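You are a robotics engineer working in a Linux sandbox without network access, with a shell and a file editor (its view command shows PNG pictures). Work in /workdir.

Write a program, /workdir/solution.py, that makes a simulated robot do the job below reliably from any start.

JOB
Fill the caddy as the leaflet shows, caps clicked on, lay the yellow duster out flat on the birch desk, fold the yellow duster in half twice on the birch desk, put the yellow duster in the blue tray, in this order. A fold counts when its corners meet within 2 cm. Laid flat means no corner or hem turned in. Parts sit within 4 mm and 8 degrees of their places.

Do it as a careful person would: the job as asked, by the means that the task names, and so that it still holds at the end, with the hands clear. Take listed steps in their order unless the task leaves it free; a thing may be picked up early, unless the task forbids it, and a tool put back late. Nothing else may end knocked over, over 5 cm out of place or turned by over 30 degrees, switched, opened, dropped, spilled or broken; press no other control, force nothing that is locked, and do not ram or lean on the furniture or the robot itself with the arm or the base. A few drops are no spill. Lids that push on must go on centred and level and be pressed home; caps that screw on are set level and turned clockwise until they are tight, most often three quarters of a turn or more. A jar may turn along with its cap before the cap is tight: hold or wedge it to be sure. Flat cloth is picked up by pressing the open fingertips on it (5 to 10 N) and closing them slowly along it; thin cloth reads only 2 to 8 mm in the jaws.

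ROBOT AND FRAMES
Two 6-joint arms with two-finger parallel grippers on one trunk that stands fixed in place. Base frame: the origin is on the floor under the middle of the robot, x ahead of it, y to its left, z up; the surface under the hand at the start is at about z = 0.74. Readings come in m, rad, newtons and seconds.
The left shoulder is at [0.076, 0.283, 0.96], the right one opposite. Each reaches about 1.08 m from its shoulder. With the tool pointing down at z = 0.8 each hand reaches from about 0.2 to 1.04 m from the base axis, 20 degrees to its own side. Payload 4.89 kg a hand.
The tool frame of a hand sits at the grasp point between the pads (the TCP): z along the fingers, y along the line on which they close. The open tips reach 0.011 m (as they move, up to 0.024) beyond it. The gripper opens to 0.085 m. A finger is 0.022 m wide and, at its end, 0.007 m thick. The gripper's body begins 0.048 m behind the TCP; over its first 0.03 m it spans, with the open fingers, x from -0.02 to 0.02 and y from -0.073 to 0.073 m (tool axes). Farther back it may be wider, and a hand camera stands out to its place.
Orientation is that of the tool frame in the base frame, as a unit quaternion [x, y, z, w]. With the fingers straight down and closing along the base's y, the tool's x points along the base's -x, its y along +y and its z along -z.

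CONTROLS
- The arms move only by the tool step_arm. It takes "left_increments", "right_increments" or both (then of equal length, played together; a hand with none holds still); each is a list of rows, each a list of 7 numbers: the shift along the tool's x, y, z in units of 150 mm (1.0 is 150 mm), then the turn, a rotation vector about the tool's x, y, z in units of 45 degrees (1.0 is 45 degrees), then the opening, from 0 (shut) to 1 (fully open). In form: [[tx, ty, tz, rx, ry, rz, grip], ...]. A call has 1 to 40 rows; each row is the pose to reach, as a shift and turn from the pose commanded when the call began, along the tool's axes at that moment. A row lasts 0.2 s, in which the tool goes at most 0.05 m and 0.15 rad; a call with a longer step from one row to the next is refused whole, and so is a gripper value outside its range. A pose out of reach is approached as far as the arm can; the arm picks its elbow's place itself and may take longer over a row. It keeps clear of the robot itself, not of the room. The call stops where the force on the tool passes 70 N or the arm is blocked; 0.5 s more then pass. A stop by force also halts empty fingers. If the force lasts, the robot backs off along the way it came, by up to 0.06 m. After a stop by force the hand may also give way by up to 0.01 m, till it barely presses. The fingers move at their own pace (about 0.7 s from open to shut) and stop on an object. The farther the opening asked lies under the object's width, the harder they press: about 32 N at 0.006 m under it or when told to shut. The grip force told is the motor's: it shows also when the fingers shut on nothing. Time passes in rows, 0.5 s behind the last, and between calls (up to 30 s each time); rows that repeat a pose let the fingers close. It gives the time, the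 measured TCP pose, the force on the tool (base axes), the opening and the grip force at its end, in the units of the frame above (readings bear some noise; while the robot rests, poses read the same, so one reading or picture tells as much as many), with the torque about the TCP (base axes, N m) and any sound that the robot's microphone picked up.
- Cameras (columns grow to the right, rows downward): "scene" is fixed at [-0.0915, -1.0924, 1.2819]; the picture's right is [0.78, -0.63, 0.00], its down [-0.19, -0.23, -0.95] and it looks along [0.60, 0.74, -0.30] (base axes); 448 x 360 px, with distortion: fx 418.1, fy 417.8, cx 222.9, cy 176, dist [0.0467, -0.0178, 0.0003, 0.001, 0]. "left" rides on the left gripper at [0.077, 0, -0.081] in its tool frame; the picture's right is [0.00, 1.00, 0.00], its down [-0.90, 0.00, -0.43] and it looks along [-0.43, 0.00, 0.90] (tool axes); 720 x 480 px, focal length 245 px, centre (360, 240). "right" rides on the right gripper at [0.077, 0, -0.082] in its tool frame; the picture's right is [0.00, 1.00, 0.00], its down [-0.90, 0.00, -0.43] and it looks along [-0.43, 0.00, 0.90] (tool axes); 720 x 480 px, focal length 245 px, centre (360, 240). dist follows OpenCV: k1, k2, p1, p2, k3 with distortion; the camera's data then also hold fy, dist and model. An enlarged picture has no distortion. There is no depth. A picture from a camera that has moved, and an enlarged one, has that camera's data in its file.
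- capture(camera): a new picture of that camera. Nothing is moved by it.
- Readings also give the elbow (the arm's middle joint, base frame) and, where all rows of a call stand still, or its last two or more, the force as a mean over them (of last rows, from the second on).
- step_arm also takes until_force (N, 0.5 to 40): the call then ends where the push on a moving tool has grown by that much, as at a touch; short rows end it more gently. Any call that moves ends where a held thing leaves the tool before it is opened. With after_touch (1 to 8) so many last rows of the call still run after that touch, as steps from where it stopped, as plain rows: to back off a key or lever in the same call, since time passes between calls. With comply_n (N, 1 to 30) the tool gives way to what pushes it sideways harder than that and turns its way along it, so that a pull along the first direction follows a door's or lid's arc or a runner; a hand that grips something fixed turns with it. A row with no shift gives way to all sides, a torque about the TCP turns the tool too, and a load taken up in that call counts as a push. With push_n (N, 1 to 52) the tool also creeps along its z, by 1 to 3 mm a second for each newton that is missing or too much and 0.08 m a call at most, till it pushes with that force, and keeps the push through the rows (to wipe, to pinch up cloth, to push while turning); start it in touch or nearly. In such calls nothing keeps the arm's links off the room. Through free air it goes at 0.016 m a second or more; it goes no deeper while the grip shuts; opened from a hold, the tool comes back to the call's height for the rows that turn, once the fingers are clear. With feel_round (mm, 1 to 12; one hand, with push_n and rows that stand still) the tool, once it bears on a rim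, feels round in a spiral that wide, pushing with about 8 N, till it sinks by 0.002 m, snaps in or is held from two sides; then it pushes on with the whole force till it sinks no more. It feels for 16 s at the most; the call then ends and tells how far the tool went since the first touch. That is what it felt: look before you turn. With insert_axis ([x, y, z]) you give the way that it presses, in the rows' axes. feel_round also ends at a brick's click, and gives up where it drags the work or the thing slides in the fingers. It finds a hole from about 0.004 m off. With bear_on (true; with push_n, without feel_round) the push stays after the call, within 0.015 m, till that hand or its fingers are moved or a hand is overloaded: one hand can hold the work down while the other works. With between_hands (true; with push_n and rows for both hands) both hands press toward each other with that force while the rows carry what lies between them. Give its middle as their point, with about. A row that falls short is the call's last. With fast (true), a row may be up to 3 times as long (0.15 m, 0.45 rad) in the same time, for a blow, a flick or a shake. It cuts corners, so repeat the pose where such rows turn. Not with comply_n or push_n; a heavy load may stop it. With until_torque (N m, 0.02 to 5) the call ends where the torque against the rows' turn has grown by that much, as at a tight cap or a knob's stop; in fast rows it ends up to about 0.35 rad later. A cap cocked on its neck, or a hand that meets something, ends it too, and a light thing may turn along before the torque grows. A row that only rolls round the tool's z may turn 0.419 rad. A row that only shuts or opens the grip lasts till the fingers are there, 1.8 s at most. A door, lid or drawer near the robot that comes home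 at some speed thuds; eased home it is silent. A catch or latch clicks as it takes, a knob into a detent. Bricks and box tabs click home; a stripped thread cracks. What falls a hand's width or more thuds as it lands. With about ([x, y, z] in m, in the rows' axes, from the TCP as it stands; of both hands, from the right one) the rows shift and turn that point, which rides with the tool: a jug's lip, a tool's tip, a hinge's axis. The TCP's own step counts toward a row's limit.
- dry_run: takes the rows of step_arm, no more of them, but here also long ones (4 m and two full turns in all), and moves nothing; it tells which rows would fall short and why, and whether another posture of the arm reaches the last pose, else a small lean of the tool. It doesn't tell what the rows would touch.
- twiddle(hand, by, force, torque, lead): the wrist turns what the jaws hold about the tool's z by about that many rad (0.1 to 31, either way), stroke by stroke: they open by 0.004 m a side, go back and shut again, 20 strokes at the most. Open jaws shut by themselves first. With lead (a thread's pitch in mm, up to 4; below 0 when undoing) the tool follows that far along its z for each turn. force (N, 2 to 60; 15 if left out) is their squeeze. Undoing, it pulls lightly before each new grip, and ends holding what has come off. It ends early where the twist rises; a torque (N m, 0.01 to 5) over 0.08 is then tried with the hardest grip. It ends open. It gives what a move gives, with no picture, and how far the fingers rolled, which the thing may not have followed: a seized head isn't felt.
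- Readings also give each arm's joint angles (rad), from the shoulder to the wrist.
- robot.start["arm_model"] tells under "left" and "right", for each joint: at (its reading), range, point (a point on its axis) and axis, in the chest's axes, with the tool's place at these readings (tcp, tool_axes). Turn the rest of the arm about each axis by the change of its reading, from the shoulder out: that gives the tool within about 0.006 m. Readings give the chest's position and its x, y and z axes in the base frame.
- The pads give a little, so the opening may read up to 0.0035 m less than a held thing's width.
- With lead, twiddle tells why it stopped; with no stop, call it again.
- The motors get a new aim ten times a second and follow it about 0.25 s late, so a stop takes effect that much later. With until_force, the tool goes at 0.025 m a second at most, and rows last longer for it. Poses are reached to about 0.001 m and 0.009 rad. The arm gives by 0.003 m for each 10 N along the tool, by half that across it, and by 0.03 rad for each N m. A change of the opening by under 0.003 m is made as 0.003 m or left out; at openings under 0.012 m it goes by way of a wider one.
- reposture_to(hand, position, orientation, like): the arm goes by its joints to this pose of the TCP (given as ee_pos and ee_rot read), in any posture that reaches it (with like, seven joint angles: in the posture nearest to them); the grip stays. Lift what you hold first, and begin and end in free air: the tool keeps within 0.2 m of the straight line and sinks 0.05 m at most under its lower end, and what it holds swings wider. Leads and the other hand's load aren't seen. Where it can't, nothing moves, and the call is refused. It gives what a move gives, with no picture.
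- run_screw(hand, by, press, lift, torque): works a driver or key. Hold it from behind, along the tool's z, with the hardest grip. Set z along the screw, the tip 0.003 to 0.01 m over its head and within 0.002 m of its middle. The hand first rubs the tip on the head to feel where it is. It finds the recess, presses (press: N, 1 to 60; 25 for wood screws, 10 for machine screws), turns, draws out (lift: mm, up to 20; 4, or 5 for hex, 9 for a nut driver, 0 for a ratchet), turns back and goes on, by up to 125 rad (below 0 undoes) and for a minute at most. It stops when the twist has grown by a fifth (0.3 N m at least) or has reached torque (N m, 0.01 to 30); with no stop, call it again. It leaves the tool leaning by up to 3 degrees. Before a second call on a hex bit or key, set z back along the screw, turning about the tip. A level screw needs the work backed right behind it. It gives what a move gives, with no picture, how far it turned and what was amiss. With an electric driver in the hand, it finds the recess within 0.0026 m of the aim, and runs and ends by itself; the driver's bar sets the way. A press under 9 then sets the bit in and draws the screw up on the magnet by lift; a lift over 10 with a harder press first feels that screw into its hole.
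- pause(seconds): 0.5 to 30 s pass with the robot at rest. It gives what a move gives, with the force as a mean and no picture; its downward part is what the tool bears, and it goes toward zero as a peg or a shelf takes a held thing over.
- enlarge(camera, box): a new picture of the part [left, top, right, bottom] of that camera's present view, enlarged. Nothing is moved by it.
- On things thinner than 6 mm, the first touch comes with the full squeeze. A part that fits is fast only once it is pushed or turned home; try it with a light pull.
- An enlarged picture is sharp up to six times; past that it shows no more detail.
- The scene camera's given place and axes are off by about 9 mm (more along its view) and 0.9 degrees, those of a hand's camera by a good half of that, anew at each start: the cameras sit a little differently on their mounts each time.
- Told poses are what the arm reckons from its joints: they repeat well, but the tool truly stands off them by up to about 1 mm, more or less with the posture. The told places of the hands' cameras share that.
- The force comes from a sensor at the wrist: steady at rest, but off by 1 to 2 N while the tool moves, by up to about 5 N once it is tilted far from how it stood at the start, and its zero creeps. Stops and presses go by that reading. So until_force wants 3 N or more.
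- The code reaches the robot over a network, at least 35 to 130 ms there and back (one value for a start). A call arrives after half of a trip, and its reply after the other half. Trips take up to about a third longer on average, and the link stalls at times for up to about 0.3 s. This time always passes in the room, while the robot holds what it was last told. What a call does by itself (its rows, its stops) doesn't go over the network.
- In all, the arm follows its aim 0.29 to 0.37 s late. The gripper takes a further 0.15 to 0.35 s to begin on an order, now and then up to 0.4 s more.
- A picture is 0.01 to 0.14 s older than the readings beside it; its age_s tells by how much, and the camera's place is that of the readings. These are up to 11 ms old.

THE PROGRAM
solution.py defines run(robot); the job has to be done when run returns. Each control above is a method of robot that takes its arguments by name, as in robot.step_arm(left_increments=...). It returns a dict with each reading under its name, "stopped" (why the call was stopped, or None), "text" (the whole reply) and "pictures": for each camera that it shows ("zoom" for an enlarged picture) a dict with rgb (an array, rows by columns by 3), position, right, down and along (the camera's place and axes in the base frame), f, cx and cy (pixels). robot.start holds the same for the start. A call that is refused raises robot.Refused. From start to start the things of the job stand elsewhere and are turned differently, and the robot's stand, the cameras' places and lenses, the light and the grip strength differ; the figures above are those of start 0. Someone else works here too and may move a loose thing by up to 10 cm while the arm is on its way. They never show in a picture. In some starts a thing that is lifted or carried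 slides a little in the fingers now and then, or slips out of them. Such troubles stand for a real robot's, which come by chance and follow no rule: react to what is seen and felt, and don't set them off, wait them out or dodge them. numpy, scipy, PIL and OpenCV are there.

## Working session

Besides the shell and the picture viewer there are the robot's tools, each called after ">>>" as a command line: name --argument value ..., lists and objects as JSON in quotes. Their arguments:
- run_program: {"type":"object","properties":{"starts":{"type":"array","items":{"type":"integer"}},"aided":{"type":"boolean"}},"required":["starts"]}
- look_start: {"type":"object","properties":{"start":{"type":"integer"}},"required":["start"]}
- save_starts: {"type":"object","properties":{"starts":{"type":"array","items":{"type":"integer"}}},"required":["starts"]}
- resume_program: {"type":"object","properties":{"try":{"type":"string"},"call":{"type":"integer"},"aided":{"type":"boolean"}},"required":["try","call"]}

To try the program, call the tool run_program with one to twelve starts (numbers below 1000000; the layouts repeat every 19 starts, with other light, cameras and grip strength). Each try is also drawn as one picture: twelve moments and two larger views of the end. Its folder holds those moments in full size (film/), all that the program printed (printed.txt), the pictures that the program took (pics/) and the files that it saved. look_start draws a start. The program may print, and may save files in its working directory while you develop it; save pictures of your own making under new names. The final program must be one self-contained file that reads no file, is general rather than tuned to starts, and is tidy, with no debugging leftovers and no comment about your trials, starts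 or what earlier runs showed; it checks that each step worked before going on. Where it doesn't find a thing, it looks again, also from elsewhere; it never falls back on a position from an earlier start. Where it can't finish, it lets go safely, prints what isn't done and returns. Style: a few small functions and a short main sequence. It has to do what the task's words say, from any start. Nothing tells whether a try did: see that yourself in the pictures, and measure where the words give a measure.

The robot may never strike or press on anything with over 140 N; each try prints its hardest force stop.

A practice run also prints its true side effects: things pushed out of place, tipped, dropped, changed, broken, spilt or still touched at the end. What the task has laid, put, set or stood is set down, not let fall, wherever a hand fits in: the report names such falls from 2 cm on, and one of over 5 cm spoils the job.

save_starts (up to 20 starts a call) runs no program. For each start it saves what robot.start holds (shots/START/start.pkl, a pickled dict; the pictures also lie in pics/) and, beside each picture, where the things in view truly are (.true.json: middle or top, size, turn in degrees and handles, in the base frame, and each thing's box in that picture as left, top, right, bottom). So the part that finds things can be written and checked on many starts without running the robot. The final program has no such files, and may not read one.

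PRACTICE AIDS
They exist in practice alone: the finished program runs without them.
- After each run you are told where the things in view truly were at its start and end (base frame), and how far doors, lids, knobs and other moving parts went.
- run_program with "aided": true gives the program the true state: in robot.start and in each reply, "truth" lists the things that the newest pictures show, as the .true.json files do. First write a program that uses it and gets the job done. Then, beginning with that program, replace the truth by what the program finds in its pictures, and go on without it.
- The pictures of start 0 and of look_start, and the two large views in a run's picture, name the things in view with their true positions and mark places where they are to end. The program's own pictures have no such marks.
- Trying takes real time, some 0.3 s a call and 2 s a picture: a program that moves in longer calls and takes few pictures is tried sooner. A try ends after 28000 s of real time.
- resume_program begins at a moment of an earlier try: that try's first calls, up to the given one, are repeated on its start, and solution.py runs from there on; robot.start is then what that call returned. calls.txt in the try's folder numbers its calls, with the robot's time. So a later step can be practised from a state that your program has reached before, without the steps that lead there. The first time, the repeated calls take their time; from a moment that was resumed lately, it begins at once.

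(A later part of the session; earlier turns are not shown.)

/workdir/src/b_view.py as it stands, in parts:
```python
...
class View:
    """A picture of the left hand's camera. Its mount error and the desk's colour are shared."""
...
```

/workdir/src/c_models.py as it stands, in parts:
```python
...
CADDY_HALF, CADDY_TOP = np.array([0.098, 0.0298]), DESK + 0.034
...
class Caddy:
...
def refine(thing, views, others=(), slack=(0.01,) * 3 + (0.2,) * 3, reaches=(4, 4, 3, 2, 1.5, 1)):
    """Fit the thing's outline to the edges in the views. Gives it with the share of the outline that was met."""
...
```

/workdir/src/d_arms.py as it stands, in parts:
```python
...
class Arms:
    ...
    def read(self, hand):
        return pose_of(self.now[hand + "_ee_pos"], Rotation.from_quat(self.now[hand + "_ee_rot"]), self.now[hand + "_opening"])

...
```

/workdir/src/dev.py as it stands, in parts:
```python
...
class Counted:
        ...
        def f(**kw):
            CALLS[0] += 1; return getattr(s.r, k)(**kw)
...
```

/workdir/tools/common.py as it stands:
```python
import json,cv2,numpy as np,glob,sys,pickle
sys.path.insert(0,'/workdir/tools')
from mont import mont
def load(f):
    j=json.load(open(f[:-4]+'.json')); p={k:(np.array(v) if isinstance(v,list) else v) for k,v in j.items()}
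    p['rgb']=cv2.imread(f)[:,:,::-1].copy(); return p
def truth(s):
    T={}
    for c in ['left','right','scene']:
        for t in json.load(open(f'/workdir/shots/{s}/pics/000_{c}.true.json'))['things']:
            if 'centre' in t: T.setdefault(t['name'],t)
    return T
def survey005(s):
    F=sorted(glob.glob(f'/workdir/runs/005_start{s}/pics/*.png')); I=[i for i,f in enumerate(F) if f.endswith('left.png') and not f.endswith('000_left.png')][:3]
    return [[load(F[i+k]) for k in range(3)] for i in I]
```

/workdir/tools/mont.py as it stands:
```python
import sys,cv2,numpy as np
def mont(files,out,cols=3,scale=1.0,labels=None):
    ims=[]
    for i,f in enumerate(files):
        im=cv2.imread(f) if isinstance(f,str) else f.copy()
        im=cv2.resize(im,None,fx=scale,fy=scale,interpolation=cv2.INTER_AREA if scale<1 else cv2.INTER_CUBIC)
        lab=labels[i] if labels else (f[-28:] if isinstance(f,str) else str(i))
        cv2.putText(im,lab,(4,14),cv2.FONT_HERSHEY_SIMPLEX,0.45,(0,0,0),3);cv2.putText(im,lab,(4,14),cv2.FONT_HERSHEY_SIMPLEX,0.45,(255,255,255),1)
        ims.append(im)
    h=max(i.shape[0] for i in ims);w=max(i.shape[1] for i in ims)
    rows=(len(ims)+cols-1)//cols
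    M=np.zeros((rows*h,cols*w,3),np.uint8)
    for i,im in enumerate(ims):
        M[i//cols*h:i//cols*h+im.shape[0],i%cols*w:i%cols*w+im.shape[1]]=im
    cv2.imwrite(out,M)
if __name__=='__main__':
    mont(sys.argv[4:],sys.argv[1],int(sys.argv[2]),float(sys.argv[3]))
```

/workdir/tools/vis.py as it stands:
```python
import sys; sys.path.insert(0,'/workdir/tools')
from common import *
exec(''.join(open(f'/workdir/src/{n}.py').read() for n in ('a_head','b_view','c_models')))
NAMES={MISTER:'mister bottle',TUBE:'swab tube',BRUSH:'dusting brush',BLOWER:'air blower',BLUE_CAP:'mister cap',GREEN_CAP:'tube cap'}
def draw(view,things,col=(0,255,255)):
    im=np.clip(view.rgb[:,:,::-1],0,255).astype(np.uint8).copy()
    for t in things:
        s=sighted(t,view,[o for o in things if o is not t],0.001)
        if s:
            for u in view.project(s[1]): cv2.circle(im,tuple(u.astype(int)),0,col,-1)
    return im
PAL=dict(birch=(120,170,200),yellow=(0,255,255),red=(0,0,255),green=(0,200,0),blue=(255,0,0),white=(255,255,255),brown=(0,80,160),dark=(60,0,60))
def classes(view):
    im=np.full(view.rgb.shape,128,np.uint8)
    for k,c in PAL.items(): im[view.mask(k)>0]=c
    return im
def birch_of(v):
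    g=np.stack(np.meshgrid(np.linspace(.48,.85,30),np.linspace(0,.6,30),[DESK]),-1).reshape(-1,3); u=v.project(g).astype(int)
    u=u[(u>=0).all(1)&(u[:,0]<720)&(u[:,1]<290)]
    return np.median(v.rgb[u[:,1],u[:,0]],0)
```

```bash
cd /workdir; grep -v "^caddy\|^find" runs/016_start7/log.txt | sed 's/F=\[/[/; s/re=[0-9]* l //' | cut -c1-260 | head -150
```

```text
  #1 t=2.0 re=2 r n=6 aim=[0.5, -0.4, 1.05, 0.0, 0.0, 0.0, 0.085] d=[-0.4, 0.4, 0.1] [-0.1, 0.0, 0.2] op=0.0853 gf=0.0 
  #2 t=3.3 n=3 aim=[0.62, 0.35, 1.12, 0.0, 0.0, 0.0, 0.085] d=[-0.3, 0.1, -0.3] [0.2, 0.3, 0.0] op=0.0853 gf=0.1 
  #4 t=6.4 n=10 aim=[0.78, 0.486, 1.04, 0.0, 0.0, 1.3, 0.085] d=[-0.5, 0.6, 0.0] [-0.5, 0.5, 0.1] op=0.0853 gf=0.1 
  #6 t=8.1 n=4 aim=[0.78, 0.486, 0.92, 0.0, 0.0, 1.6, 0.085] d=[-0.2, -0.2, -0.6] [-0.1, 0.6, 0.4] op=0.0853 gf=0.1 
  #8 t=11.6 n=13 aim=[0.78, 0.486, 0.92, 0.0, 0.0, 0.0, 0.085] d=[-0.2, -0.3, -0.3] [0.1, 0.5, 0.3] op=0.0853 gf=0.0 
  #10 t=15.1 n=13 aim=[0.78, 0.486, 0.92, 0.0, 0.0, -1.6, 0.085] d=[0.3, -0.3, 0.0] [-0.1, 0.5, 0.2] op=0.0853 gf=0.1 
  #12 t=16.8 n=4 aim=[0.78, 0.486, 1.04, 0.0, 0.0, -1.3, 0.085] d=[-0.0, -0.4, 0.0] [-0.3, 0.2, 0.4] op=0.0853 gf=0.0 
calibrate 5 [-6.6000e+00  5.0000e-01 -4.9000e+00  1.9000e+00  5.4000e+00  2.9000e+00
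  7.7650e+02  4.8240e+02  1.4311e+03] [0.32 1.   1.78]
CMP first caddy [0.776, 0.482, 0.774] [-1.5, -0.6] -0.0
MOUNT [-0.006635983474577536, 0.0005285302061363457, -0.00485856865037445, 0.0018673712089564657, 0.0053823552300126115, 0.0029034878571709364] [198.71763610839844, 166.79278564453125, 126.69263458251953]
  #14 t=22.5 n=20 aim=[0.582, 0.361, 1.11, 0.0, 0.0, 1.4, 0.085] d=[-0.5, 0.5, -0.7] [0.4, 0.7, 0.2] op=0.0853 gf=0.0 
  #16 t=25.6 n=11 aim=[0.54, 0.41, 1.11, 0.0, 0.0, 0.0, 0.085] d=[-0.4, 0.1, 0.0] [0.4, 0.1, -0.1] op=0.0853 gf=0.1 
  #18 t=28.7 n=11 aim=[0.582, 0.459, 1.11, 0.0, 0.0, -1.4, 0.085] d=[-0.7, 0.3, -0.2] [-0.3, 0.1, 0.1] op=0.0853 gf=0.1 
CMP survey air blower [0.507, 0.353, 0.806] [-1.3, -0.9, 0.9] tilt 0 0
CMP survey mister bottle [0.632, 0.351, 0.801] [-1.1, -0.5, 1.8] tilt 0 0
CMP survey swab tube [0.586, 0.4, 0.794] [-2.0, 0.0, 8.0] tilt 2 0
CMP survey mister cap [0.601, 0.479, 0.761] [-2.0, -1.1, 1.0] tilt 1 0
CMP survey tube cap [0.527, 0.459, 0.758] [-0.9, -0.3, 0.7] tilt 1 0
  #20 t=41.2 n=21 aim=[0.582, 0.361, 1.11, 0.0, 0.0, 1.4, 0.085] d=[0.2, -0.1, -0.1] [-0.3, 0.8, 0.0] op=0.0853 gf=0.0 
  #22 t=44.3 n=11 aim=[0.54, 0.41, 1.11, 0.0, 0.0, 0.0, 0.085] d=[0.0, 0.1, -0.3] [0.2, 0.0, 0.0] op=0.0853 gf=0.1 
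  #24 t=47.4 n=11 aim=[0.582, 0.459, 1.11, 0.0, 0.0, -1.4, 0.085] d=[-0.2, -0.4, -0.6] [0.1, 0.4, 0.2] op=0.0853 gf=0.0 
CMP survey air blower [0.507, 0.353, 0.806] [-1.3, -1.0, 0.8] tilt 0 0
CMP survey mister bottle [0.632, 0.352, 0.802] [-1.4, -0.5, 3.2] tilt 1 0
CMP survey swab tube [0.586, 0.4, 0.793] [-2.4, -0.4, 7.0] tilt 3 0
CMP survey brush [0.629, 0.417, 0.802] [-1.8, -0.9, 0.2] tilt 0 0
CMP survey mister cap [0.601, 0.479, 0.76] [-1.7, -0.9, 0.2] tilt 0 0
CMP survey tube cap [0.527, 0.459, 0.758] [-1.0, -0.5, 0.7] tilt 1 0
  #26 t=56.6 n=6 aim=[0.629, 0.417, 0.92, 0.0, 0.0, -1.7, 0.085] d=[-0.3, 0.1, -0.1] [0.4, 0.4, 0.3] op=0.0853 gf=0.0 
  #28 t=60.3 n=13 aim=[0.629, 0.417, 0.92, 0.0, 0.0, -0.0, 0.085] d=[-0.6, 0.2, -0.2] [-0.4, 0.4, 0.1] op=0.0853 gf=0.1 
  #30 t=63.8 n=13 aim=[0.629, 0.417, 0.92, 0.0, 0.0, 1.7, 0.085] d=[-0.4, 0.3, -0.1] [-0.1, 0.3, 0.1] op=0.0853 gf=0.1 
CMP close brush [0.63, 0.417, 0.802] [-1.3, -0.7, 0.3] tilt 0 0
CMP settled brush [0.63, 0.417, 0.802] [-1.3, -0.7, 0.0] tilt 0 0
  #32 t=66.3 n=3 aim=[0.632, 0.352, 0.92, 0.0, 0.0, 1.7, 0.085] d=[0.5, 0.3, -0.4] [0.1, 0.9, -0.3] op=0.0853 gf=0.0 
  #34 t=69.8 n=13 aim=[0.632, 0.352, 0.92, 0.0, 0.0, 0.0, 0.085] d=[0.5, -0.2, -0.1] [-0.7, 0.4, 0.1] op=0.0853 gf=0.0 
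  #36 t=73.3 n=13 aim=[0.632, 0.352, 0.92, 0.0, 0.0, -1.7, 0.085] d=[0.5, 0.2, -0.1] [-0.3, 0.8, 0.0] op=0.0853 gf=0.1 
CMP close mister bottle [0.632, 0.351, 0.798] [-0.6, -0.5, -1.0] tilt 0 0
CMP settled mister bottle [0.632, 0.352, 0.799] [-0.7, -0.5, 0.0] tilt 0 0
grasp mister bottle 0.0081 [0.632, 0.352, 0.816, 0.0, -0.0, -0.524, 0.052] 0.012
  #38 t=78.9 n=12 aim=[0.632, 0.352, 0.909, 0.0, 0.0, -0.524, 0.052] d=[-0.3, 0.1, 0.1] [-0.4, 0.7, 0.6] op=0.0525 gf=0.2 
still [0.64712048] 0.6412688822307298
  #40 t=83.7 n=19 aim=[0.632, 0.352, 0.816, 0.0, -0.0, -0.524, 0.052] d=[0.2, -0.2, 0.2] [0.0, 0.5, 0.1] op=0.0525 gf=0.0 
  #41 t=85.6 n=3 aim=[0.632, 0.352, 0.816, 0.0, 0.0, -0.524, 0.0] d=[0.3, -0.2, 0.5] [0.3, 0.6, 0.8] op=0.0368 gf=29.0 
  #42 t=87.0 n=3 aim=[0.632, 0.352, 0.846, 0.0, 0.0, -0.524, 0.0] d=[-0.2, -0.2, 0.2] [0.3, 0.7, -1.1] op=0.0368 gf=28.6 
  #43 t=91.0 n=16 aim=[0.767, 0.417, 0.856, 0.0, -0.0, -1.745, 0.0] d=[0.3, 0.3, -0.2] [0.0, 0.5, -0.7] op=0.0368 gf=28.7 
CMP reckoned mister bottle [0.768, 0.417, 0.839] [0.6, 0.2, -0.2] tilt 0 1
CMP in hand 0.51 mister bottle [0.769, 0.42, 0.844] [1.6, 2.8, 4.7] tilt 3 1
CMP target was caddy [0.776, 0.482, 0.774] [-1.5, -0.6] -0.0
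CMP target 1.00 caddy [0.777, 0.483, 0.774] [-1.3, -0.4] 0.0
  #45 t=92.4 n=2 aim=[0.766, 0.414, 0.844, 0.034, -0.033, -1.745, 0.0] d=[-0.0, -0.0, -0.0] [-0.2, 0.7, -0.5] op=0.0368 gf=29.7 
  #46 t=95.4 n=14 aim=[0.766, 0.414, 0.805, 0.034, -0.033, -1.745, 0.0] d=[0.8, 0.5, 12.5] [0.1, 1.1, -0.9] op=0.0368 gf=28.5 ["stopped in row 12 (left hand): the force on the tool changed by as much as was asked; the commanded pose now lies on the row's line,
SHORT mister bottle 8.5
  #47 t=112.8 n=3 aim=[0.767, 0.415, 0.817, 0.033, -0.033, -1.742, 0.0] d=[0.3, 1.4, -2.7] [-5.9, 2.2, 7.5] op=0.0365 gf=29.1 ['the left tool went since the first touch: [0.0004, 0.001, -0.0011]']
SHORT mister bottle 5.8 573, -0.264]
right_elbow: [0.001, -0.3969, 1.38]
left joints allow a turn about the tool's z of: [1.047, -4.887]
the left tool went since the first touch: [0.0004, 0.001, -0.0011]
chest position: [-0.0002, -0.0003, 0.9598]
chest axes: [[1.0, 0.0, 0.0003], [0.0, 1.0, 0.0001], [-0.0003, -0.0001, 1.0]]
  #48 t=115.5 n=6 aim=[0.766, 0.413, 0.92, 0.04, -0.016, -1.728, 0.048] d=[-0.7, -0.7, -3.5] [-0.6, 0.6, -0.5] op=0.0487 gf=0.0 
CMP placed mister bottle [0.768, 0.417, 0.797] [-0.4, 2.2, -1.0] tilt 0 0
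  #50 t=117.6 n=6 aim=[0.586, 0.4, 0.92, 0.0, 0.0, -1.7, 0.085] d=[0.1, 0.3, -6.4] [0.5, 0.3, 0.5] op=0.0853 gf=0.1 
  #52 t=121.1 n=13 aim=[0.586, 0.4, 0.92, 0.0, 0.0, -0.0, 0.085] d=[-0.0, 0.3, -6.1] [-0.6, 1.0, -0.1] op=0.0853 gf=0.0 
  #54 t=124.7 n=13 aim=[0.586, 0.4, 0.92, 0.0, 0.0, 1.7, 0.085] d=[0.1, -0.2, -6.1] [-0.6, 0.5, 0.3] op=0.0853 gf=0.2 
CMP close swab tube [0.587, 0.4, 0.791] [-1.4, 0.0, 4.8] tilt 3 0
CMP settled swab tube [0.586, 0.4, 0.786] [-1.7, 0.0, 0.5] tilt 0 0
grasp swab tube 0.0084 [0.586, 0.4, 0.807, 0.0, -0.0, 0.0, 0.042] 0.012
  #56 t=130.0 n=15 aim=[0.586, 0.4, 0.884, 0.0, 0.0, 0.0, 0.042] d=[0.3, -0.6, -6.1] [-0.5, 0.3, 0.5] op=0.0429 gf=0.0 
still [0.50728087] 0.6183968345309788
  #58 t=134.2 n=16 aim=[0.586, 0.4, 0.807, 0.0, -0.0, 0.0, 0.042] d=[2.2, -0.5, -6.0] [-0.2, 0.3, -0.1] op=0.0429 gf=0.1 
  #59 t=136.1 n=3 aim=[0.586, 0.4, 0.807, 0.0, 0.0, 0.0, 0.0] d=[2.2, -0.4, -5.8] [0.3, 1.1, 0.7] op=0.0267 gf=28.2 
  #60 t=137.5 n=3 aim=[0.586, 0.4, 0.837, 0.0, 0.0, 0.0, 0.0] d=[1.5, -0.4, -5.8] [0.0, 0.6, -0.4] op=0.0267 gf=28.6 
  #61 t=142.3 n=20 aim=[0.775, 0.468, 0.847, 0.0, -0.0, -1.745, 0.0] d=[1.4, -1.1, -3.3] [-0.4, 0.4, -0.3] op=0.0267 gf=28.5 
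CMP reckoned swab tube [0.776, 0.467, 0.823] [0.3, -0.6, -5.8] tilt 1 2
CMP in hand 0.51 swab tube [0.776, 0.471, 0.828] [0.1, 2.7, -1.2] tilt 4 2
CMP target was caddy [0.776, 0.482, 0.774] [-2.5, 3.4] 2.0
CMP target 0.96 caddy [0.778, 0.479, 0.774] [-1.1, -0.0] -0.4
  #63 t=143.7 n=2 aim=[0.775, 0.461, 0.835, 0.062, -0.021, -1.745, 0.0] d=[1.4, -0.4, -3.1] [0.0, 0.6, 0.2] op=0.0267 gf=28.7 
  #64 t=145.0 n=14 aim=[0.775, 0.461, 0.796, 0.062, -0.021, -1.745, 0.0] d=[1.0, -1.1, 31.7] [-0.4, 0.4, 0.2] op=0.0267 gf=28.3 ["stopped in row 4 (left hand): the force on the tool changed by as much as was asked; the commanded pose now lies on the row's line
SHORT swab tube 27.7
  #65 t=149.5 n=3 aim=[0.776, 0.46, 0.828, 0.057, -0.041, -1.748, 0.0] d=[0.4, 0.9, -26.8] [-0.6, 1.3, 2.3] op=0.0267 gf=29.0 ['the left tool went since the first touch: [-0.0005, 0.001, -0.0267]', 'stopped in row 3 (left hand): it sank and bears again, or is 
SHORT swab tube 0.9 eft tool went since the first touch: [-0.0005, 0.001, -0.0267]
chest position: [0.0001, -0.0002, 0.9598]
chest axes: [[1.0, 0.0, 0.0001], [0.0, 1.0, 0.0], [-0.0001, 0.0, 1.0]]
stopped in row 3 (left hand): it sank and bears again, or is held from two sides; the commanded pose is now the measured one
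  #66 t=152.1 n=7 aim=[0.775, 0.456, 0.92, 0.071, -0.032, -1.746, 0.038] d=[0.1, -0.0, -0.7] [-0.3, 0.5, 0.0] op=0.0383 gf=0.1 
CMP placed swab tube [0.775, 0.465, 0.784] [-2.6, -0.8, -0.5] tilt 0 0
  #68 t=154.0 n=5 aim=[0.601, 0.479, 0.92, 0.0, 0.0, -1.7, 0.085] d=[0.2, 0.5, -1.0] [-0.4, 0.6, 0.3] op=0.0853 gf=0.0 
  #70 t=157.5 n=13 aim=[0.601, 0.479, 0.92, 0.0, 0.0, -0.0, 0.085] d=[-0.0, 0.4, -1.0] [0.0, 0.7, 0.1] op=0.0853 gf=0.0 
  #72 t=161.0 n=13 aim=[0.601, 0.479, 0.92, 0.0, 0.0, 1.7, 0.085] d=[-0.1, 0.4, -1.0] [0.3, 1.0, 0.0] op=0.0853 gf=0.1 
CMP close mister cap [0.601, 0.479, 0.759] [-1.5, -0.5, -1.2] tilt 1 0
CMP settled mister cap [0.601, 0.479, 0.76] [-1.6, -0.5, 0.0] tilt 0 0
grasp mister cap 0.0082 [0.601, 0.479, 0.775, 0.0, -0.0, -0.349, 0.042] 0.012
  #74 t=166.5 n=19 aim=[0.601, 0.479, 0.831, 0.0, 0.0, -0.349, 0.042] d=[-0.2, 0.2, -0.6] [-0.4, 0.6, 0.4] op=0.0423 gf=0.0 
still [0.99532123] 0.917450083602674
  #76 t=169.8 n=12 aim=[0.601, 0.479, 0.775, 0.0, -0.0, -0.349, 0.042] d=[0.2, 0.3, -0.7] [-0.8, 0.4, 0.4] op=0.0423 gf=0.1 
  #77 t=171.8 n=3 aim=[0.601, 0.479, 0.775, 0.0, 0.0, -0.349, 0.0] d=[0.1, 0.3, -0.8] [-0.5, 0.8, 0.3] op=0.0255 gf=28.8 
  #78 t=173.2 n=3 aim=[0.601, 0.479, 0.805, 0.0, 0.0, -0.349, 0.0] d=[0.3, 0.4, -0.5] [-0.2, 1.0, -0.4] op=0.0255 gf=29.3 
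  #79 t=177.0 n=15 aim=[0.768, 0.417, 0.891, 0.0, -0.0, -1.745, 0.0] d=[0.3, 0.2, 0.0] [0.0, 0.7, 0.2] op=0.0255 gf=28.8 
CMP reckoned mister cap [0.768, 0.417, 0.876] [-0.1, 1.4, -1.0] tilt 0 1
CMP in hand 1.00 mister cap [0.766, 0.414, 0.874] [-1.5, -1.9, -2.8] tilt 3 1
CMP target was mister bottle [0.768, 0.417, 0.797] [-0.4, 2.2, -1.0] tilt 0 0
CMP target 0.57 mister bottle [0.767, 0.416, 0.797] [-1.2, 0.6, -1.0] tilt 0 0
  #81 t=178.2 n=1 aim=[0.768, 0.42, 0.886, -0.047, -0.005, -1.745, 0.0] d=[0.3, 0.4, -0.5] [0.0, 0.4, -0.2] op=0.0255 gf=28.6 
  #82 t=180.6 n=12 aim=[0.768, 0.42, 0.851, -0.047, -0.005, -1.745, 0.0] d=[0.4, 0.5, 16.0] [-0.1, 0.2, 1.1] op=0.0255 gf=29.0 ["stopped in row 9 (left hand): the force on the tool changed by as much as was asked; the commanded pose now lies on the row's line,
SHORT mister cap 12.0
  #83 t=198.0 n=3 aim=[0.769, 0.42, 0.867, -0.049, -0.007, -1.746, 0.0] d=[0.5, 0.4, -0.2] [0.3, -0.2, 7.6] op=0.0255 gf=29.0 ['the left tool went since the first touch: [0.0002, 0.0006, 0.0001]']
SHORT mister cap 11.8 573, -0.264]
right_elbow: [0.001, -0.3969, 1.38]
left joints allow a turn about the tool's z of: [1.047, -4.887]
the left tool went since the first touch: [0.0002, 0.0006, 0.0001]
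chest position: [-0.0001, -0.0003, 0.9598]
chest axes: [[1.0, 0.0, 0.0002], [0.0, 1.0, 0.0001], [-0.0002, -0.0001, 1.0]]
  #84 t=200.6 n=5 aim=[0.769, 0.423, 0.92, -0.054, -0.01, -1.765, 0.038] d=[-0.5, 0.0, -4.5] [-0.2, 0.5, 0.3] op=0.038 gf=0.0 
CMP placed mister cap [0.767, 0.416, 0.838] [-2.2, -2.4, -10.0] tilt 0 17
  #86 t=202.9 n=7 aim=[0.527, 0.459, 0.92, 0.0, 0.0, -1.7, 0.085] d=[-1.4, -4.8, -3.4] [0.1, 0.8, 0.1] op=0.0847 gf=0.0 
  #88 t=206.3 n=13 aim=[0.527, 0.459, 0.92, 0.0, 0.0, -0.0, 0.085] d=[-0.9, -4.3, -3.0] [-0.5, 0.6, 0.4] op=0.0847 gf=0.1 
  #90 t=209.9 n=13 aim=[0.527, 0.459, 0.92, 0.0, 0.0, 1.7, 0.085] d=[-1.0, -4.3, -2.9] [-0.2, 0.5, -0.2] op=0.0847 gf=0.2 
CMP close tube cap [0.527, 0.459, 0.756] [-0.9, -0.2, -0.9] tilt 2 0
CMP settled tube cap [0.527, 0.459, 0.757] [-1.0, -0.3, 0.0] tilt 0 0
grasp tube cap 0.0084 [0.527, 0.459, 0.772, 0.0, -0.0, 0.0, 0.045] 0.012
  #92 t=215.0 n=17 aim=[0.527, 0.459, 0.825, 0.0, 0.0, 0.0, 0.045] d=[-1.5, -4.3, -3.6] [-0.5, 1.1, 0.9] op=0.0447 gf=0.1 
still [0.87773388] 0.8814208636187574
  #94 t=218.2 n=11 aim=[0.527, 0.459, 0.772, 0.0, -0.0, 0.0, 0.045] d=[-1.8, -4.1, -3.1] [-0.3, 0.6, 0.1] op=0.0447 gf=0.0 
  #95 t=220.4 n=3 aim=[0.527, 0.459, 0.772, 0.0, 0.0, 0.0, 0.0] d=[-2.1, -3.7, -2.2] [-0.6, 0.9, 3.1] op=0.0281 gf=28.6 
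  #96 t=221.7 n=3 aim=[0.527, 0.459, 0.802, 0.0, 0.0, 0.0, 0.0] d=[-2.0, -3.7, -3.1] [0.3, 0.9, -0.3] op=0.0281 gf=28.2 
  #97 t=226.3 n=19 aim=[0.775, 0.465, 0.863, 0.0, -0.0, -1.745, 0.0] d=[-1.6, 0.9, -4.6] [-0.1, 0.5, -0.2] op=0.0281 gf=28.8 
CMP reckoned tube cap [0.774, 0.466, 0.843] [0.7, 4.2, -2.6] tilt 1 1
CMP in hand 0.60 tube cap [0.775, 0.471, 0.855] [1.7, 9.4, 8.6] tilt 8 1
CMP target was swab tube [0.775, 0.465, 0.784] [-2.6, -0.8, -0.5] tilt 0 0
CMP target 0.55 swab tube [0.776, 0.465, 0.784] [-1.6, -0.7, -0.5] tilt 0 0
  #99 t=227.7 n=2 aim=[0.775, 0.461, 0.845, -0.128, 0.027, -1.745, 0.0] d=[-0.6, 2.4, 4.5] [-1.8, 3.4, 18.1] op=0.0281 gf=29.1 
  #100 t=228.9 n=10 aim=[0.775, 0.461, 0.816, -0.128, 0.027, -1.745, 0.0] d=[-0.7, 1.4, 33.4] [-0.2, 1.3, 2.4] op=0.0281 gf=29.2 ["stopped in row 3 (left hand): the force on the tool changed by as much as was asked; the commanded pose now lies on the row's lin
SHORT tube cap 29.4
  #101 t=246.1 n=3 aim=[0.775, 0.462, 0.85, -0.122, 0.025, -1.723, 0.0] d=[0.3, 0.7, -0.7] [-0.7, 0.8, 8.6] op=0.0281 gf=29.5 ['the left tool went since the first touch: [0.0003, 0.0002, -0.0005]']
SHORT tube cap 28.7 73, -0.264]
right_elbow: [0.001, -0.3969, 1.38]
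left joints allow a turn about the tool's z of: [1.047, -5.061]
the left tool went since the first touch: [0.0003, 0.0002, -0.0005]
chest position: [-0.0001, -0.0003, 0.9598]
chest axes: [[1.0, 0.0, 0.0002], [0.0, 1.0, 0.0001], [-0.0002, -0.0001, 1.0]]
  #102 t=249.3 n=6 aim=[0.776, 0.467, 0.92, -0.118, 0.029, -1.744, 0.041] d=[-0.6, -0.4, -3.7] [0.4, 1.3, -0.2] op=0.0409 gf=0.1 
CMP placed tube cap [0.776, 0.465, 0.816] [40.4, -74.7, 65.0] tilt 0 180
  #104 t=251.2 n=5 aim=[0.63, 0.417, 0.92, 0.0, 0.0, -1.7, 0.085] d=[0.4, -2.6, -3.2] [0.0, 0.9, -0.3] op=0.0853 gf=0.0 
  #106 t=254.7 n=13 aim=[0.63, 0.417, 0.92, 0.0, 0.0, -0.0, 0.085] d=[0.9, -2.6, -2.8] [0.3, 0.4, 0.0] op=0.0853 gf=0.0 
  #108 t=258.2 n=13 aim=[0.63, 0.417, 0.92, 0.0, 0.0, 1.7, 0.085] d=[0.7, -2.2, -2.8] [-0.1, 0.5, 0.2] op=0.0853 gf=0.1 
CMP close brush [0.629, 0.418, 0.802] [-1.5, -0.3, 0.5] tilt 0 0
CMP settled brush [0.63, 0.418, 0.802] [-1.5, -0.4, 0.0] tilt 0 0
grasp brush 0.0084 [0.63, 0.418, 0.816, 0.0, -0.0, 0.0, 0.034] 0.012
  #110 t=263.1 n=15 aim=[0.63, 0.418, 0.915, 0.0, 0.0, 0.0, 0.034] d=[0.6, -2.6, -2.8] [0.2, 0.7, 0.3] op=0.0339 gf=0.0 
```

```bash
cd /workdir; grep -h "stopped in" runs/016_start*/calls.txt | cut -c1-400 | head -5; sed -n 44,48p runs/016_start7/calls.txt | cut -c1-500; for s in 0 6 8; do echo == $s; grep  "^CMP [^s]\|^SHORT\|^grasp\|^spot\|TROUB\|click\|still\|CMP settled" runs/016_start$s/log.txt | grep -v "target was\|CMP close" | sed 's/F=\[/[/; s/re=[0-9]* l //; s/\[0\.[0-9]*, 0\.[0-9]*, 0\.[0-9]*\] //' | cut -c1-90 | paste -sd'|' | sed 's/CMP //g'; done
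```

```text
44 91.1 s enlarge
45 92.4 s step_arm
46 95.4 s step_arm
47 112.8 s step_arm
48 115.5 s step_arm
== 0
first caddy [-2.5, 0.0] -0.3|settled air blower [-1.4, -0.5, 0.8] tilt 58 57|grasp air blower -0.0004 [0.693, 0.528, 0.793, -0.017, 0.604, 0.003, 0.063] 0.0097|still [0.82556017] 0.8134855485419904|spot 0.0|reckoned air blower [-1.7, 0.0, 0.3] tilt 0 0|in hand 0.81 air blower [22.5, -1.1, -18.3] tilt 10 0|target 0.00 caddy [-2.5, 0.0] -0.3|settled mister bottle [-2.7, -0.1, 0.0] tilt 0 0|grasp mister bottle 0.0084 [0.482, 0.463, 0.816, 0.0, -0.0, 0.0, 0.052] 0.012|still [0.47275776] 0.6985440126951004|reckoned mister bottle [0.4, -2.1, 0.1] tilt 0 0|in hand 0.76 mister bottle [-1.3, -4.6, 5.9] tilt 2 0|target 0.99 caddy [-2.8, -0.5] -0.4|SHORT mister bottle 34.9|SHORT mister bottle 7.1 67, -0.269]|placed mister bottle [-0.4, -4.9, -1.0] tilt 0 0|settled swab tube [-1.6, -0.8, 0.5] tilt 0 0|grasp swab tube 0.0084 [0.56, 0.532, 0.807, 0.0, -0.0, 0.0, 0.042] 0.012|still [0.42006027] 0.5528832824709649|reckoned swab tube [-0.2, -2.1, -2.4] tilt 1 1|in hand 0.55 swab tube [-1.4, -4.8, 5.1] tilt 2 1|target 0.99 caddy [-1.5, -0.7] -0.1|SHORT swab tube 6.5|SHORT swab tube 5.6 67, -0.269]|placed swab tube [-1.0, -2.8, -0.5] tilt 0 0|settled mister cap [-2.4, -0.1, 0.0] tilt 0 0|grasp mister cap 0.0084 [0.475, 0.529, 0.775, 0.0, -0.0, 0.0, 0.042] 0.012|still [0.66810228] 0.9064509993626317|reckoned mister cap [-0.1, -3.6, -4.4] tilt 0 1|in hand 0.90 mister cap [-2.1, -0.6, -1.3] tilt 3 1|target 0.63 mister bottle [-1.6, -4.0, -1.0] tilt 0 0|SHORT mister cap 25.6|SHORT mister cap 14.2 , 1.567, -0.269]|placed mister cap [-1.6, 1.0, -10.0] tilt 0 17|settled tube cap [-1.6, 0.5, -0.5] tilt 20 21|grasp tube cap 0.0067 [0.451, 0.399, 0.769, 0.027, -0.356, 0.0, 0.045] 0.012|still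 [0.58193161] 0.8053873819478508|reckoned tube cap [0.2, -3.2, -1.4] tilt 0 1|in hand 0.71 tube cap [-2.1, -3.0, 2.0] tilt 0 1|target 0.69 swab tube [-2.0, -1.7, -0.5] tilt 0 0|SHORT tube cap 22.5|SHORT tube cap 13.3  first touch: [0.0025, -0.002, -0.009]|placed tube cap [-2.0, -1.7, -12.0] tilt 0 0|settled brush [-1.5, -0.8, 0.0] tilt 0 0|grasp brush 0.0084 [0.596, 0.462, 0.816, 0.0, -0.0, 0.0, 0.034] 0.012|still [0.73018884] 0.7716567108035044|reckoned brush [-0.1, -1.5, -1.1] tilt 0 1|in hand 0.76 brush [-1.6, -5.0, 0.0] tilt 1 1|target 0.89 caddy [-1.8, -0.6] -0.5|SHORT brush 30.3|SHORT brush 1.2 ft tool went since the first touch: [-0.0013, -0.0025, -0.028]|placed brush [-1.3, -0.5, -1.0] tilt 0 0|settled air blower [-1.9, 0.2, -0.0] tilt 0 0|grasp air blower 0.0084 [0.624, 0.319, 0.807, 0.0, -0.0, 0.0, 0.063] 0.012|still [0.63601372] 0.7972511057575864|reckoned air blower [-0.2, -2.9, 1.0] tilt 0 0|in hand 0.49 air blower [-1.1, 5.2, -9.8] tilt 6 0|target 0.66 caddy [-0.4, -9.4] -0.7|SHORT air blower 21.7|SHORT air blower 20.1 .567, -0.269]|placed air blower [1.1, -29.1, -17.0] tilt 0 32
== 6
first caddy [-0.8, -0.0] -0.6|settled mister bottle [-1.6, -0.6, -1.2] tilt 90 90|grasp mister bottle -0.0072 [0.718, 0.366, 0.772, 0.188, 0.671, 0.044, 0.052] 0.012|still [0.63389929] 0.5488899553724125|spot 0.17453292519943275|reckoned mister bottle [0.3, -0.0, -1.0] tilt 0 1|in hand 0.90 mister bottle [-5.4, -0.9, 2.4] tilt 5 1|target 0.97 caddy [0.8, 1.3] -1.0|settled swab tube [-2.1, 6.4, 1.3] tilt 90 90|grasp swab tube -0.0079 [0.549, 0.538, 0.77, -0.665, -0.025, -1.435, 0.042] 0.0105|still [0.73909649] 0.7587875661981861|spot 0.0|reckoned swab tube [0.8, 0.3, 7.3] tilt 0 0|in hand 0.72 swab tube [-0.4, -0.1, 8.8] tilt 1 0|target 0.00 caddy [-0.8, -0.0] -0.6|settled mister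 bottle [-1.9, -0.0, 0.0] tilt 0 0|grasp mister bottle 0.0084 [0.7, 0.28, 0.81, 0.0, -0.0, 0.0, 0.052] 0.012|still [0.52396454] 0.629554639699116|reckoned mister bottle [-0.6, 2.3, -0.3] tilt 0 0|in hand 0.54 mister bottle [-1.2, 3.9, 5.0] tilt 2 0|target 0.93 caddy [-0.9, 0.0] -0.5|SHORT mister bottle 7.3|SHORT mister bottle 6.3 1, -0.264]|placed mister bottle [-1.8, 2.6, -1.0] tilt 0 0|settled swab tube [-1.7, -0.9, 6.5] tilt 0 0|grasp swab tube 0.0084 [0.596, 0.579, 0.807, 0.0, -0.0, 0.0, 0.042] 0.012|still [0.30212758] 0.6026698372547746|reckoned swab tube [0.0, 0.3, 3.1] tilt 0 0|in hand 0.58 swab tube [-0.8, 2.0, 3.2] tilt 2 0|target 0.97 caddy [-1.0, -0.3] -0.1|SHORT swab tube 4.8|placed swab tube [-1.4, -1.6, -0.5] tilt 0 0|settled mister cap [-1.2, 0.0, 0.0] tilt 0 0|grasp mister cap 0.0084 [0.529, 0.446, 0.775, 0.0, -0.0, 0.0, 0.042] 0.012|still [0.77515782] 0.8944695167588074|settled mister cap [-1.4, -0.7, 0.0] tilt 0 0|grasp mister cap 0.0079 [0.597, 0.409, 0.775, 0.0, -0.0, -1.047, 0.042] 0.012|still [0.90097367] 0.9041095890410958|reckoned mister cap [0.4, 0.5, -0.2] tilt 0 1|in hand 0.97 mister cap [-0.0, -1.8, -2.9] tilt 3 1|target 0.68 mister bottle [-1.9, 1.8, -1.0] tilt 0 0|SHORT mister cap 12.1|SHORT mister cap 11.8 9, 1.571, -0.264]|placed mister cap [-2.9, -1.2, -10.0] tilt 0 17|settled tube cap [-1.5, -0.3, 0.0] tilt 0 0|grasp tube cap 0.008 [0.48, 0.375, 0.772, 0.0, 0.0, 0.873, 0.045] 0.012|still [0.92141545] 0.8582088026092567|reckoned tube cap [0.0, -0.6, -2.9] tilt 0 1|in hand 0.81 tube cap [-1.0, -1.2, -2.5] tilt 3 1|target 0.55 swab tube [-0.9, -2.9, -0.5] tilt 0 0|SHORT tube cap 19.6|SHORT tube cap 0.7 the first touch: [0.0016, 0.0005, -0.0184]|placed tube cap [-0.9, -2.9, -12.0] tilt 0 0|settled brush [-1.2, -0.3, 0.0] tilt 0 0|grasp brush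 0.0084 [0.596, 0.362, 0.816, 0.0, -0.0, 0.0, 0.034] 0.012|still [0.61955564] 0.8266432036109638|reckoned brush [-0.1, -0.3, -1.4] tilt 0 0|in hand 0.80 brush [-2.3, 2.3, 6.9] tilt 1 0|target 0.95 caddy [-1.0, -0.4] -0.2|SHORT brush 22.9|SHORT brush 7.3  -0.264]|placed brush [-2.4, 1.2, -1.0] tilt 0 0|settled air blower [-1.3, -0.2, -0.0] tilt 0 0|grasp air blower 0.0084 [0.473, 0.311, 0.813, 0.0, -0.0, 0.0, 0.063] 0.012|still [0.69862179] 0.7844578672208591|reckoned air blower [-0.8, 1.5, 1.2] tilt 0 3|in hand 0.48 air blower [-0.3, 2.6, 2.8] tilt 4 3|target 0.55 caddy [-3.8, 7.6] 0.2|SHORT air blower 32.9|SHORT air blower 31.0 71, -0.264]|placed air blower [-146.9, -175.3, 40.0] tilt 0 88
== 8
first caddy [-1.3, -0.3] 0.2|settled mister bottle [-1.2, -0.2, 0.0] tilt 0 0|grasp mister bottle 0.0084 [0.591, 0.502, 0.816, 0.0, -0.0, 0.0, 0.052] 0.012|still [0.55380235] 0.6887738423885987|reckoned mister bottle [0.3, -1.1, 0.3] tilt 0 0|in hand 0.69 mister bottle [-1.0, -3.4, 5.5] tilt 2 0|target 0.97 caddy [-1.2, -0.3] 0.2|SHORT mister bottle 34.1|SHORT mister bottle 6.3 8, 1.571, -0.264]|placed mister bottle [-2.1, -2.1, -1.0] tilt 0 0|settled swab tube [-1.0, 0.3, 0.5] tilt 0 0|grasp swab tube 0.0084 [0.554, 0.403, 0.807, 0.0, -0.0, 0.0, 0.042] 0.012|still [0.56553961] 0.5988267767306413|reckoned swab tube [-0.2, -1.2, -4.6] tilt 0 1|in hand 0.65 swab tube [-2.2, -6.2, 5.4] tilt 5 1|target 0.92 caddy [-0.9, -0.1] 0.5|SHORT swab tube 14.5|SHORT swab tube 6.7 98, 1.571, -0.264]|placed swab tube [-2.6, -2.2, -0.5] tilt 0 0|settled mister cap [-1.8, -2.4, 1.0] tilt 0 89|grasp mister cap 0.0084 [0.479, 0.534, 0.769, 0.0, -0.0, 0.0, 0.042] 0.012|still [0.14868882] 0.39059809320386224|reckoned mister cap [-0.1, -1.9, 1.6] tilt 0 89|in hand 0.33 mister cap [-0.7, -7.0, 2.9] tilt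 13 89|target 0.72 mister bottle [-1.2, -2.9, -1.0] tilt 0 0|SHORT mister cap 29.9|SHORT mister cap 29.4 8, 1.571, -0.264]|placed mister cap [-77.2, -209.9, 84.0] tilt 0 86|settled tube cap [-1.7, -0.3, -0.7] tilt 18 15|grasp tube cap 0.0029 [0.645, 0.419, 0.768, -0.057, 0.014, 2.976, 0.045] 0.0118|still [0.7912931] 0.9848484848484849|reckoned tube cap [0.2, 1.0, -1.1] tilt 0 3|in hand 0.69 tube cap [-1.0, -1.0, 2.1] tilt 2 3|target 0.83 swab tube [-2.1, -3.1, -0.5] tilt 0 0|SHORT tube cap 23.6|SHORT tube cap 12.1 first touch: [0.0026, 0.0022, -0.0112]|placed tube cap [-2.1, -2.1, -12.0] tilt 0 0|settled brush [-1.1, -0.3, 0.0] tilt 0 0|grasp brush 0.0084 [0.596, 0.412, 0.816, 0.0, -0.0, 0.0, 0.034] 0.012|still [0.65775637] 0.8077281605017523|reckoned brush [-0.3, -0.1, -0.3] tilt 0 0|in hand 0.78 brush [-1.7, -3.4, 7.4] tilt 1 0|target 0.93 caddy [-0.9, 0.2] -0.2|SHORT brush 36.4|SHORT brush 8.4 1.798, 1.571, -0.264]|placed brush [-2.5, -2.4, -1.0] tilt 0 0|settled air blower [-1.0, -0.3, -0.0] tilt 0 0|grasp air blower 0.0084 [0.504, 0.346, 0.813, 0.0, -0.0, 0.0, 0.063] 0.012|still [0.70785726] 0.7803126740045457|reckoned air blower [0.6, -1.5, 1.5] tilt 0 2|in hand 0.44 air blower [-0.2, 3.1, -2.6] tilt 3 2|target 0.67 caddy [-3.1, -7.8] 0.1|SHORT air blower 28.0|SHORT air blower 25.4 1.798, 1.571, -0.264]|placed air blower [-10.5, -26.3, -17.0] tilt 0 33
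```

```bash
cd /workdir; python3 - <<'E'
import sys,glob; sys.path.insert(0,'tools')
from common import *
F=sorted(glob.glob('runs/016_start0/p*_*.jpg'))
mont([cv2.imread(f) for f in F[:13]],'view/m.png',4,0.6,[f.split('/')[-1] for f in F])
E
```

```text
(no output)
```

View /workdir/view/m.png

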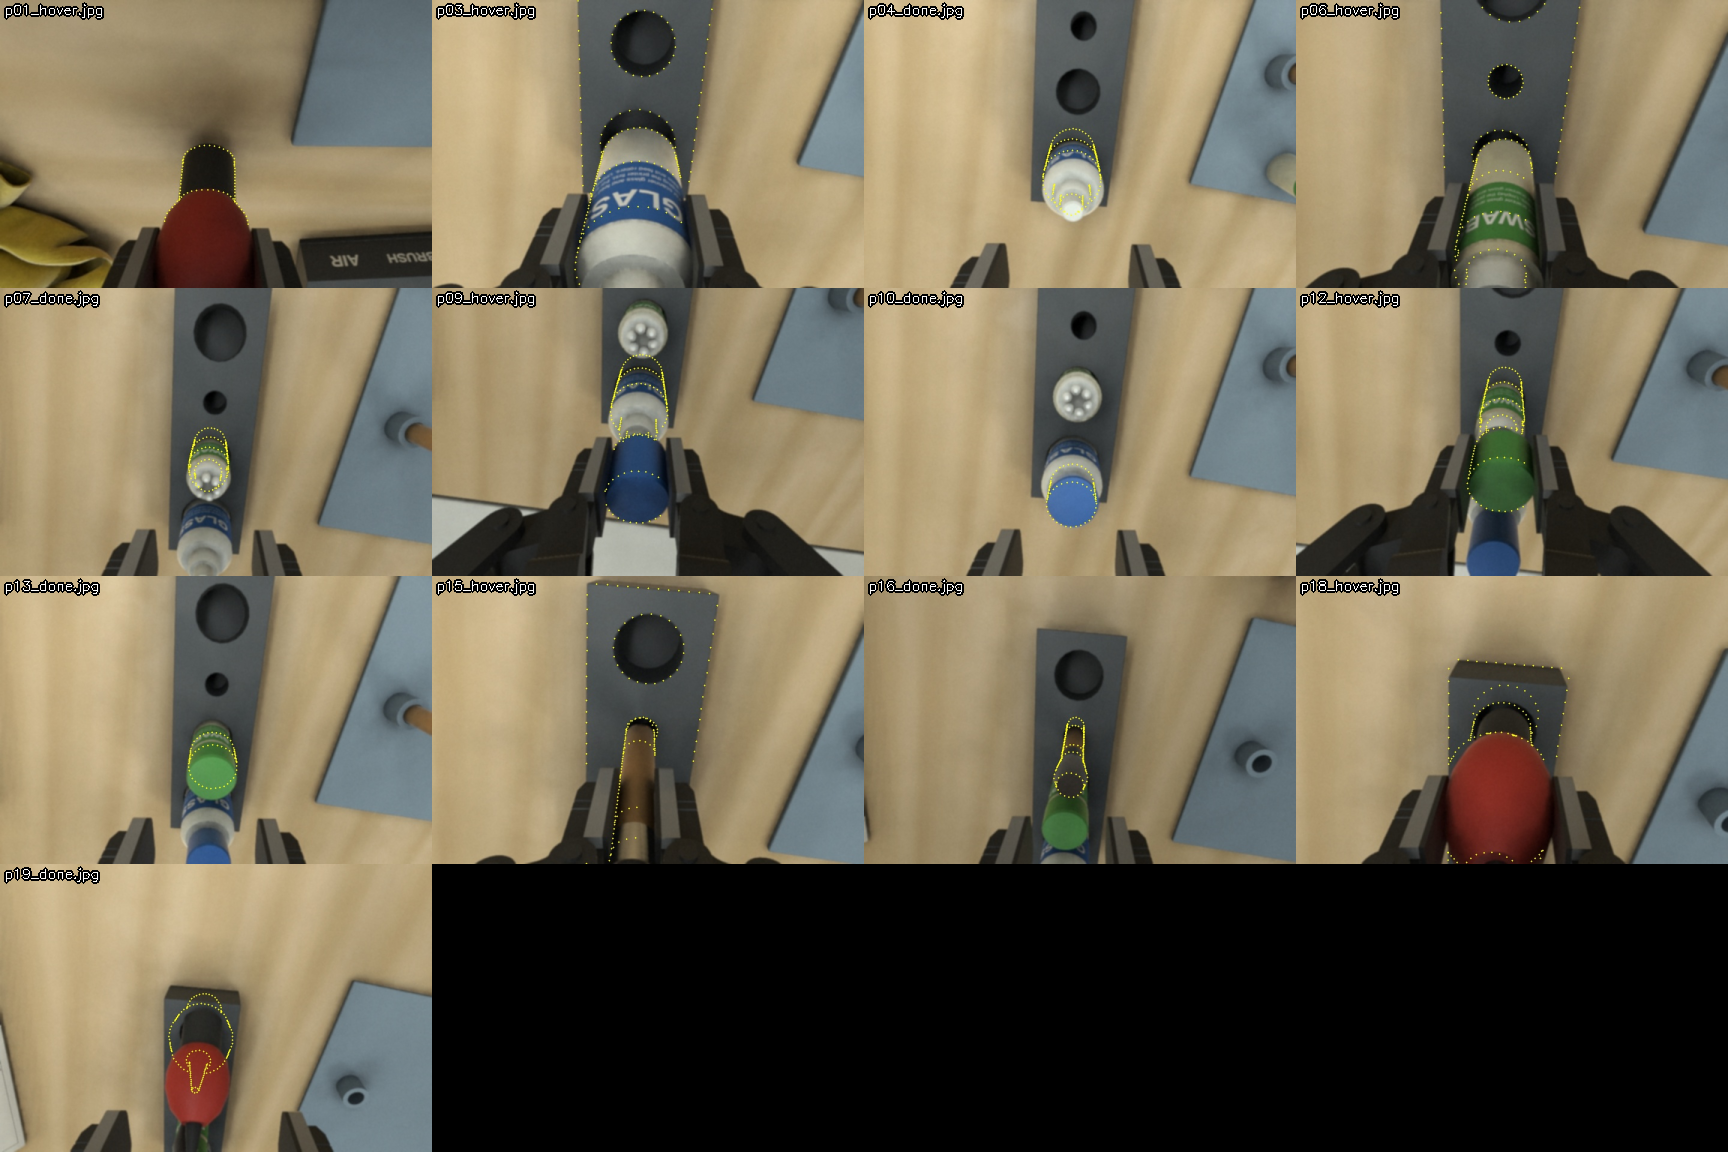

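```bash
cd /workdir; ls runs/016_start0/pics | head -30 | tr '\n' ' '; cat runs/016_start0/pics/00[1-3]*.json; echo; cat > tools/t_cal.py <<'E'
exec(open('/workdir/tools/vis.py').read())
def log(*a): pass
import re
for s in sys.argv[2:]:
    d=f'/workdir/runs/{sys.argv[1]}_start{s}'; L=open(d+'/log.txt').read(); m=re.search(r'MOUNT (\[.*?\]) (\[.*?\])',L); View.mount=np.array(eval(m[1])); View.birch=np.array(eval(m[2]))
    F=[f for f in sorted(glob.glob(d+'/pics/*zoom*.png'))]; T=truth(int(s)%19)['cleaning caddy']; c0=Caddy(np.r_[T['centre'][:2],CADDY_TOP],np.radians(T['yaw']))
    print(s,np.round(View.mount*1e3,1))
    for f in F[:9]:
        v=View(load(f)); c,met=refine(c0,[v],(),(0.01,0.01,0.01,0,0,0.1),(4,3,2,1.2,1)); c2,_=refine(c0,[v],(),(0.01,0.01,0,0,0,0.1),(4,3,2,1.2,1))
        print('  ',f[-14:],np.round(v.told_eye,3),np.round(v.told_axes[0],2),np.round((c.middle-c0.middle)*1e3,1),np.round((c2.middle-c0.middle)[:2]*1e3,1),round(np.degrees(c.yaw-c0.yaw),2),round(met,2))
E
python3 tools/t_cal.py 016 0 7 8
```

```text
000_left.json 000_left.png 000_right.json 000_right.png 000_scene.json 000_scene.png 003_zoom.json 003_zoom.png 006_zoom.json 006_zoom.png 008_zoom.json 008_zoom.png 010_zoom.json 010_zoom.png 013_zoom.json 013_zoom.png 015_zoom.json 015_zoom.png 018_zoom.json 018_zoom.png 020_zoom.json 020_zoom.png 023_zoom.json 023_zoom.png 026_zoom.json 026_zoom.png 028_zoom.json 028_zoom.png 031_zoom.json 031_zoom.png {"position": [0.5424, 0.3497, 1.2014], "right": [0.0003, 1.0, 0.0028], "down": [0.9042, -0.0014, 0.4272], "along": [0.4272, 0.0025, -0.9042], "f": 368.1, "cx": 360.0, "cy": 360.0, "age_s": 0.043}
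0 [ 4.9 -1.1 -2.8  0.3 -3.8 -2. ]
   s/003_zoom.png [0.542 0.35  1.201] [0. 1. 0.] [-1.2 -0.1 -1.3] [-1.8 -0.6] -0.37 0.96
   s/006_zoom.png [0.726 0.41  1.121] [-0.96  0.27  0.  ] [-2.7  0.3  0.2] [-2.7  0.3] -0.29 0.96
   s/008_zoom.png [0.749 0.407 1.001] [-1.   -0.03 -0.  ] [-2.4 -0.1  0.2] [-2.4 -0. ] -0.27 0.96
   s/010_zoom.png [0.67  0.484 1.001] [-0.  1.  0.] [-2.3  0.  -0.3] [-2.5  0. ] -0.29 0.95
   s/013_zoom.png [0.749 0.561 1.001] [ 1.   -0.02 -0.  ] [-2.4 -0.   0.1] [-2.4 -0.1] -0.23 0.97
   s/015_zoom.png [0.725 0.557 1.122] [0.96 0.27 0.  ] [-2.8  0.2 -0.1] [-2.8  0.2] -0.31 0.99
   s/018_zoom.png [0.567 0.285 1.191] [-0.99  0.17  0.  ] [-1.6  0.2 -1.7] [-2.3 -0.4] -0.33 0.95
   s/020_zoom.png [0.461 0.41  1.191] [-0.  1.  0.] [-1.6 -0.2 -1.3] [-2.3 -0.5] -0.34 0.86
   s/023_zoom.png [0.568 0.535 1.191] [ 0.99  0.17 -0.  ] [-2.4 -0.3 -1.3] [-2.9 -0.2] -0.25 0.97
7 [-6.6  0.5 -4.9  1.9  5.4  2.9]
   s/003_zoom.png [0.541 0.35  1.201] [-0.  1.  0.] [-1.1 -1.  -1.4] [-1.8 -1.4] -0.02 0.99
   s/006_zoom.png [0.757 0.412 1.121] [-0.96  0.27  0.  ] [-1.7 -0.6  0.3] [-1.6 -0.6] -0.03 0.99
   s/008_zoom.png [0.781 0.409 1.   ] [-1.   -0.03  0.  ] [-1.5 -0.6 -0.1] [-1.5 -0.7] -0.02 1.0
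   s/011_zoom.png [0.702 0.486 1.001] [-0.  1. -0.] [-1.3 -0.6 -0.6] [-1.4 -0.6] 0.01 1.0
   s/013_zoom.png [0.781 0.562 1.001] [ 1.   -0.03 -0.  ] [-1.6 -0.6  0.2] [-1.6 -0.7] -0.01 0.99
   s/016_zoom.png [0.758 0.56  1.121] [0.96 0.27 0.  ] [-1.7 -0.8  0. ] [-1.7 -0.8] -0.02 0.9
   s/019_zoom.png [0.567 0.285 1.191] [-0.99  0.17 -0.  ] [-1.1 -0.5 -0.8] [-1.5 -0.8] -0.05 0.99
   s/021_zoom.png [0.461 0.41  1.191] [-0.  1. -0.] [-1.  -0.2 -1.4] [-1.9 -0.2] 0.13 0.65
   s/024_zoom.png [0.567 0.535 1.191] [0.99 0.17 0.  ] [-1.7 -1.3 -0.4] [-1.9 -1.3] 0.01 1.0
8 [-4.   7.1 -2.8 -2.5  7.1  3.1]
   s/003_zoom.png [0.542 0.349 1.201] [0. 1. 0.] [-1.9 -0.3 -0.9] [-2.3 -0.5] 0.17 1.0
   s/006_zoom.png [0.711 0.35  1.122] [-0.96  0.27 -0.  ] [-1.1 -0.4  0.6] [-1.1 -0.3] 0.18 0.99
   s/008_zoom.png [0.734 0.347 1.001] [-1.   -0.03  0.  ] [-1.2 -0.4  0.1] [-1.2 -0.4] 0.15 0.99
   s/010_zoom.png [0.655 0.424 1.001] [0. 1. 0.] [-1.2 -0.4 -0.2] [-1.3 -0.4] 0.22 1.0
   s/013_zoom.png [0.734 0.501 1.001] [ 1.   -0.03 -0.  ] [-1.3 -0.4  0. ] [-1.3 -0.4] 0.14 0.99
   s/015_zoom.png [0.712 0.498 1.121] [ 0.96  0.27 -0.  ] [-1.2 -0.3 -0.4] [-1.2 -0.2] 0.16 0.92
   s/018_zoom.png [0.567 0.284 1.191] [-0.99  0.17  0.  ] [-0.9  0.8 -1.3] [-1.4  0.4] 0.15 0.99
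   s/020_zoom.png [0.462 0.41  1.191] [ 0.  1. -0.] [-1.4  0.7 -1.1] [-2.   0.7] 0.22 0.96
   s/023_zoom.png [0.568 0.535 1.191] [ 0.99  0.17 -0.  ] [-1.2  0.9 -1.3] [-1.7  1.2] 0.16 1.0
```

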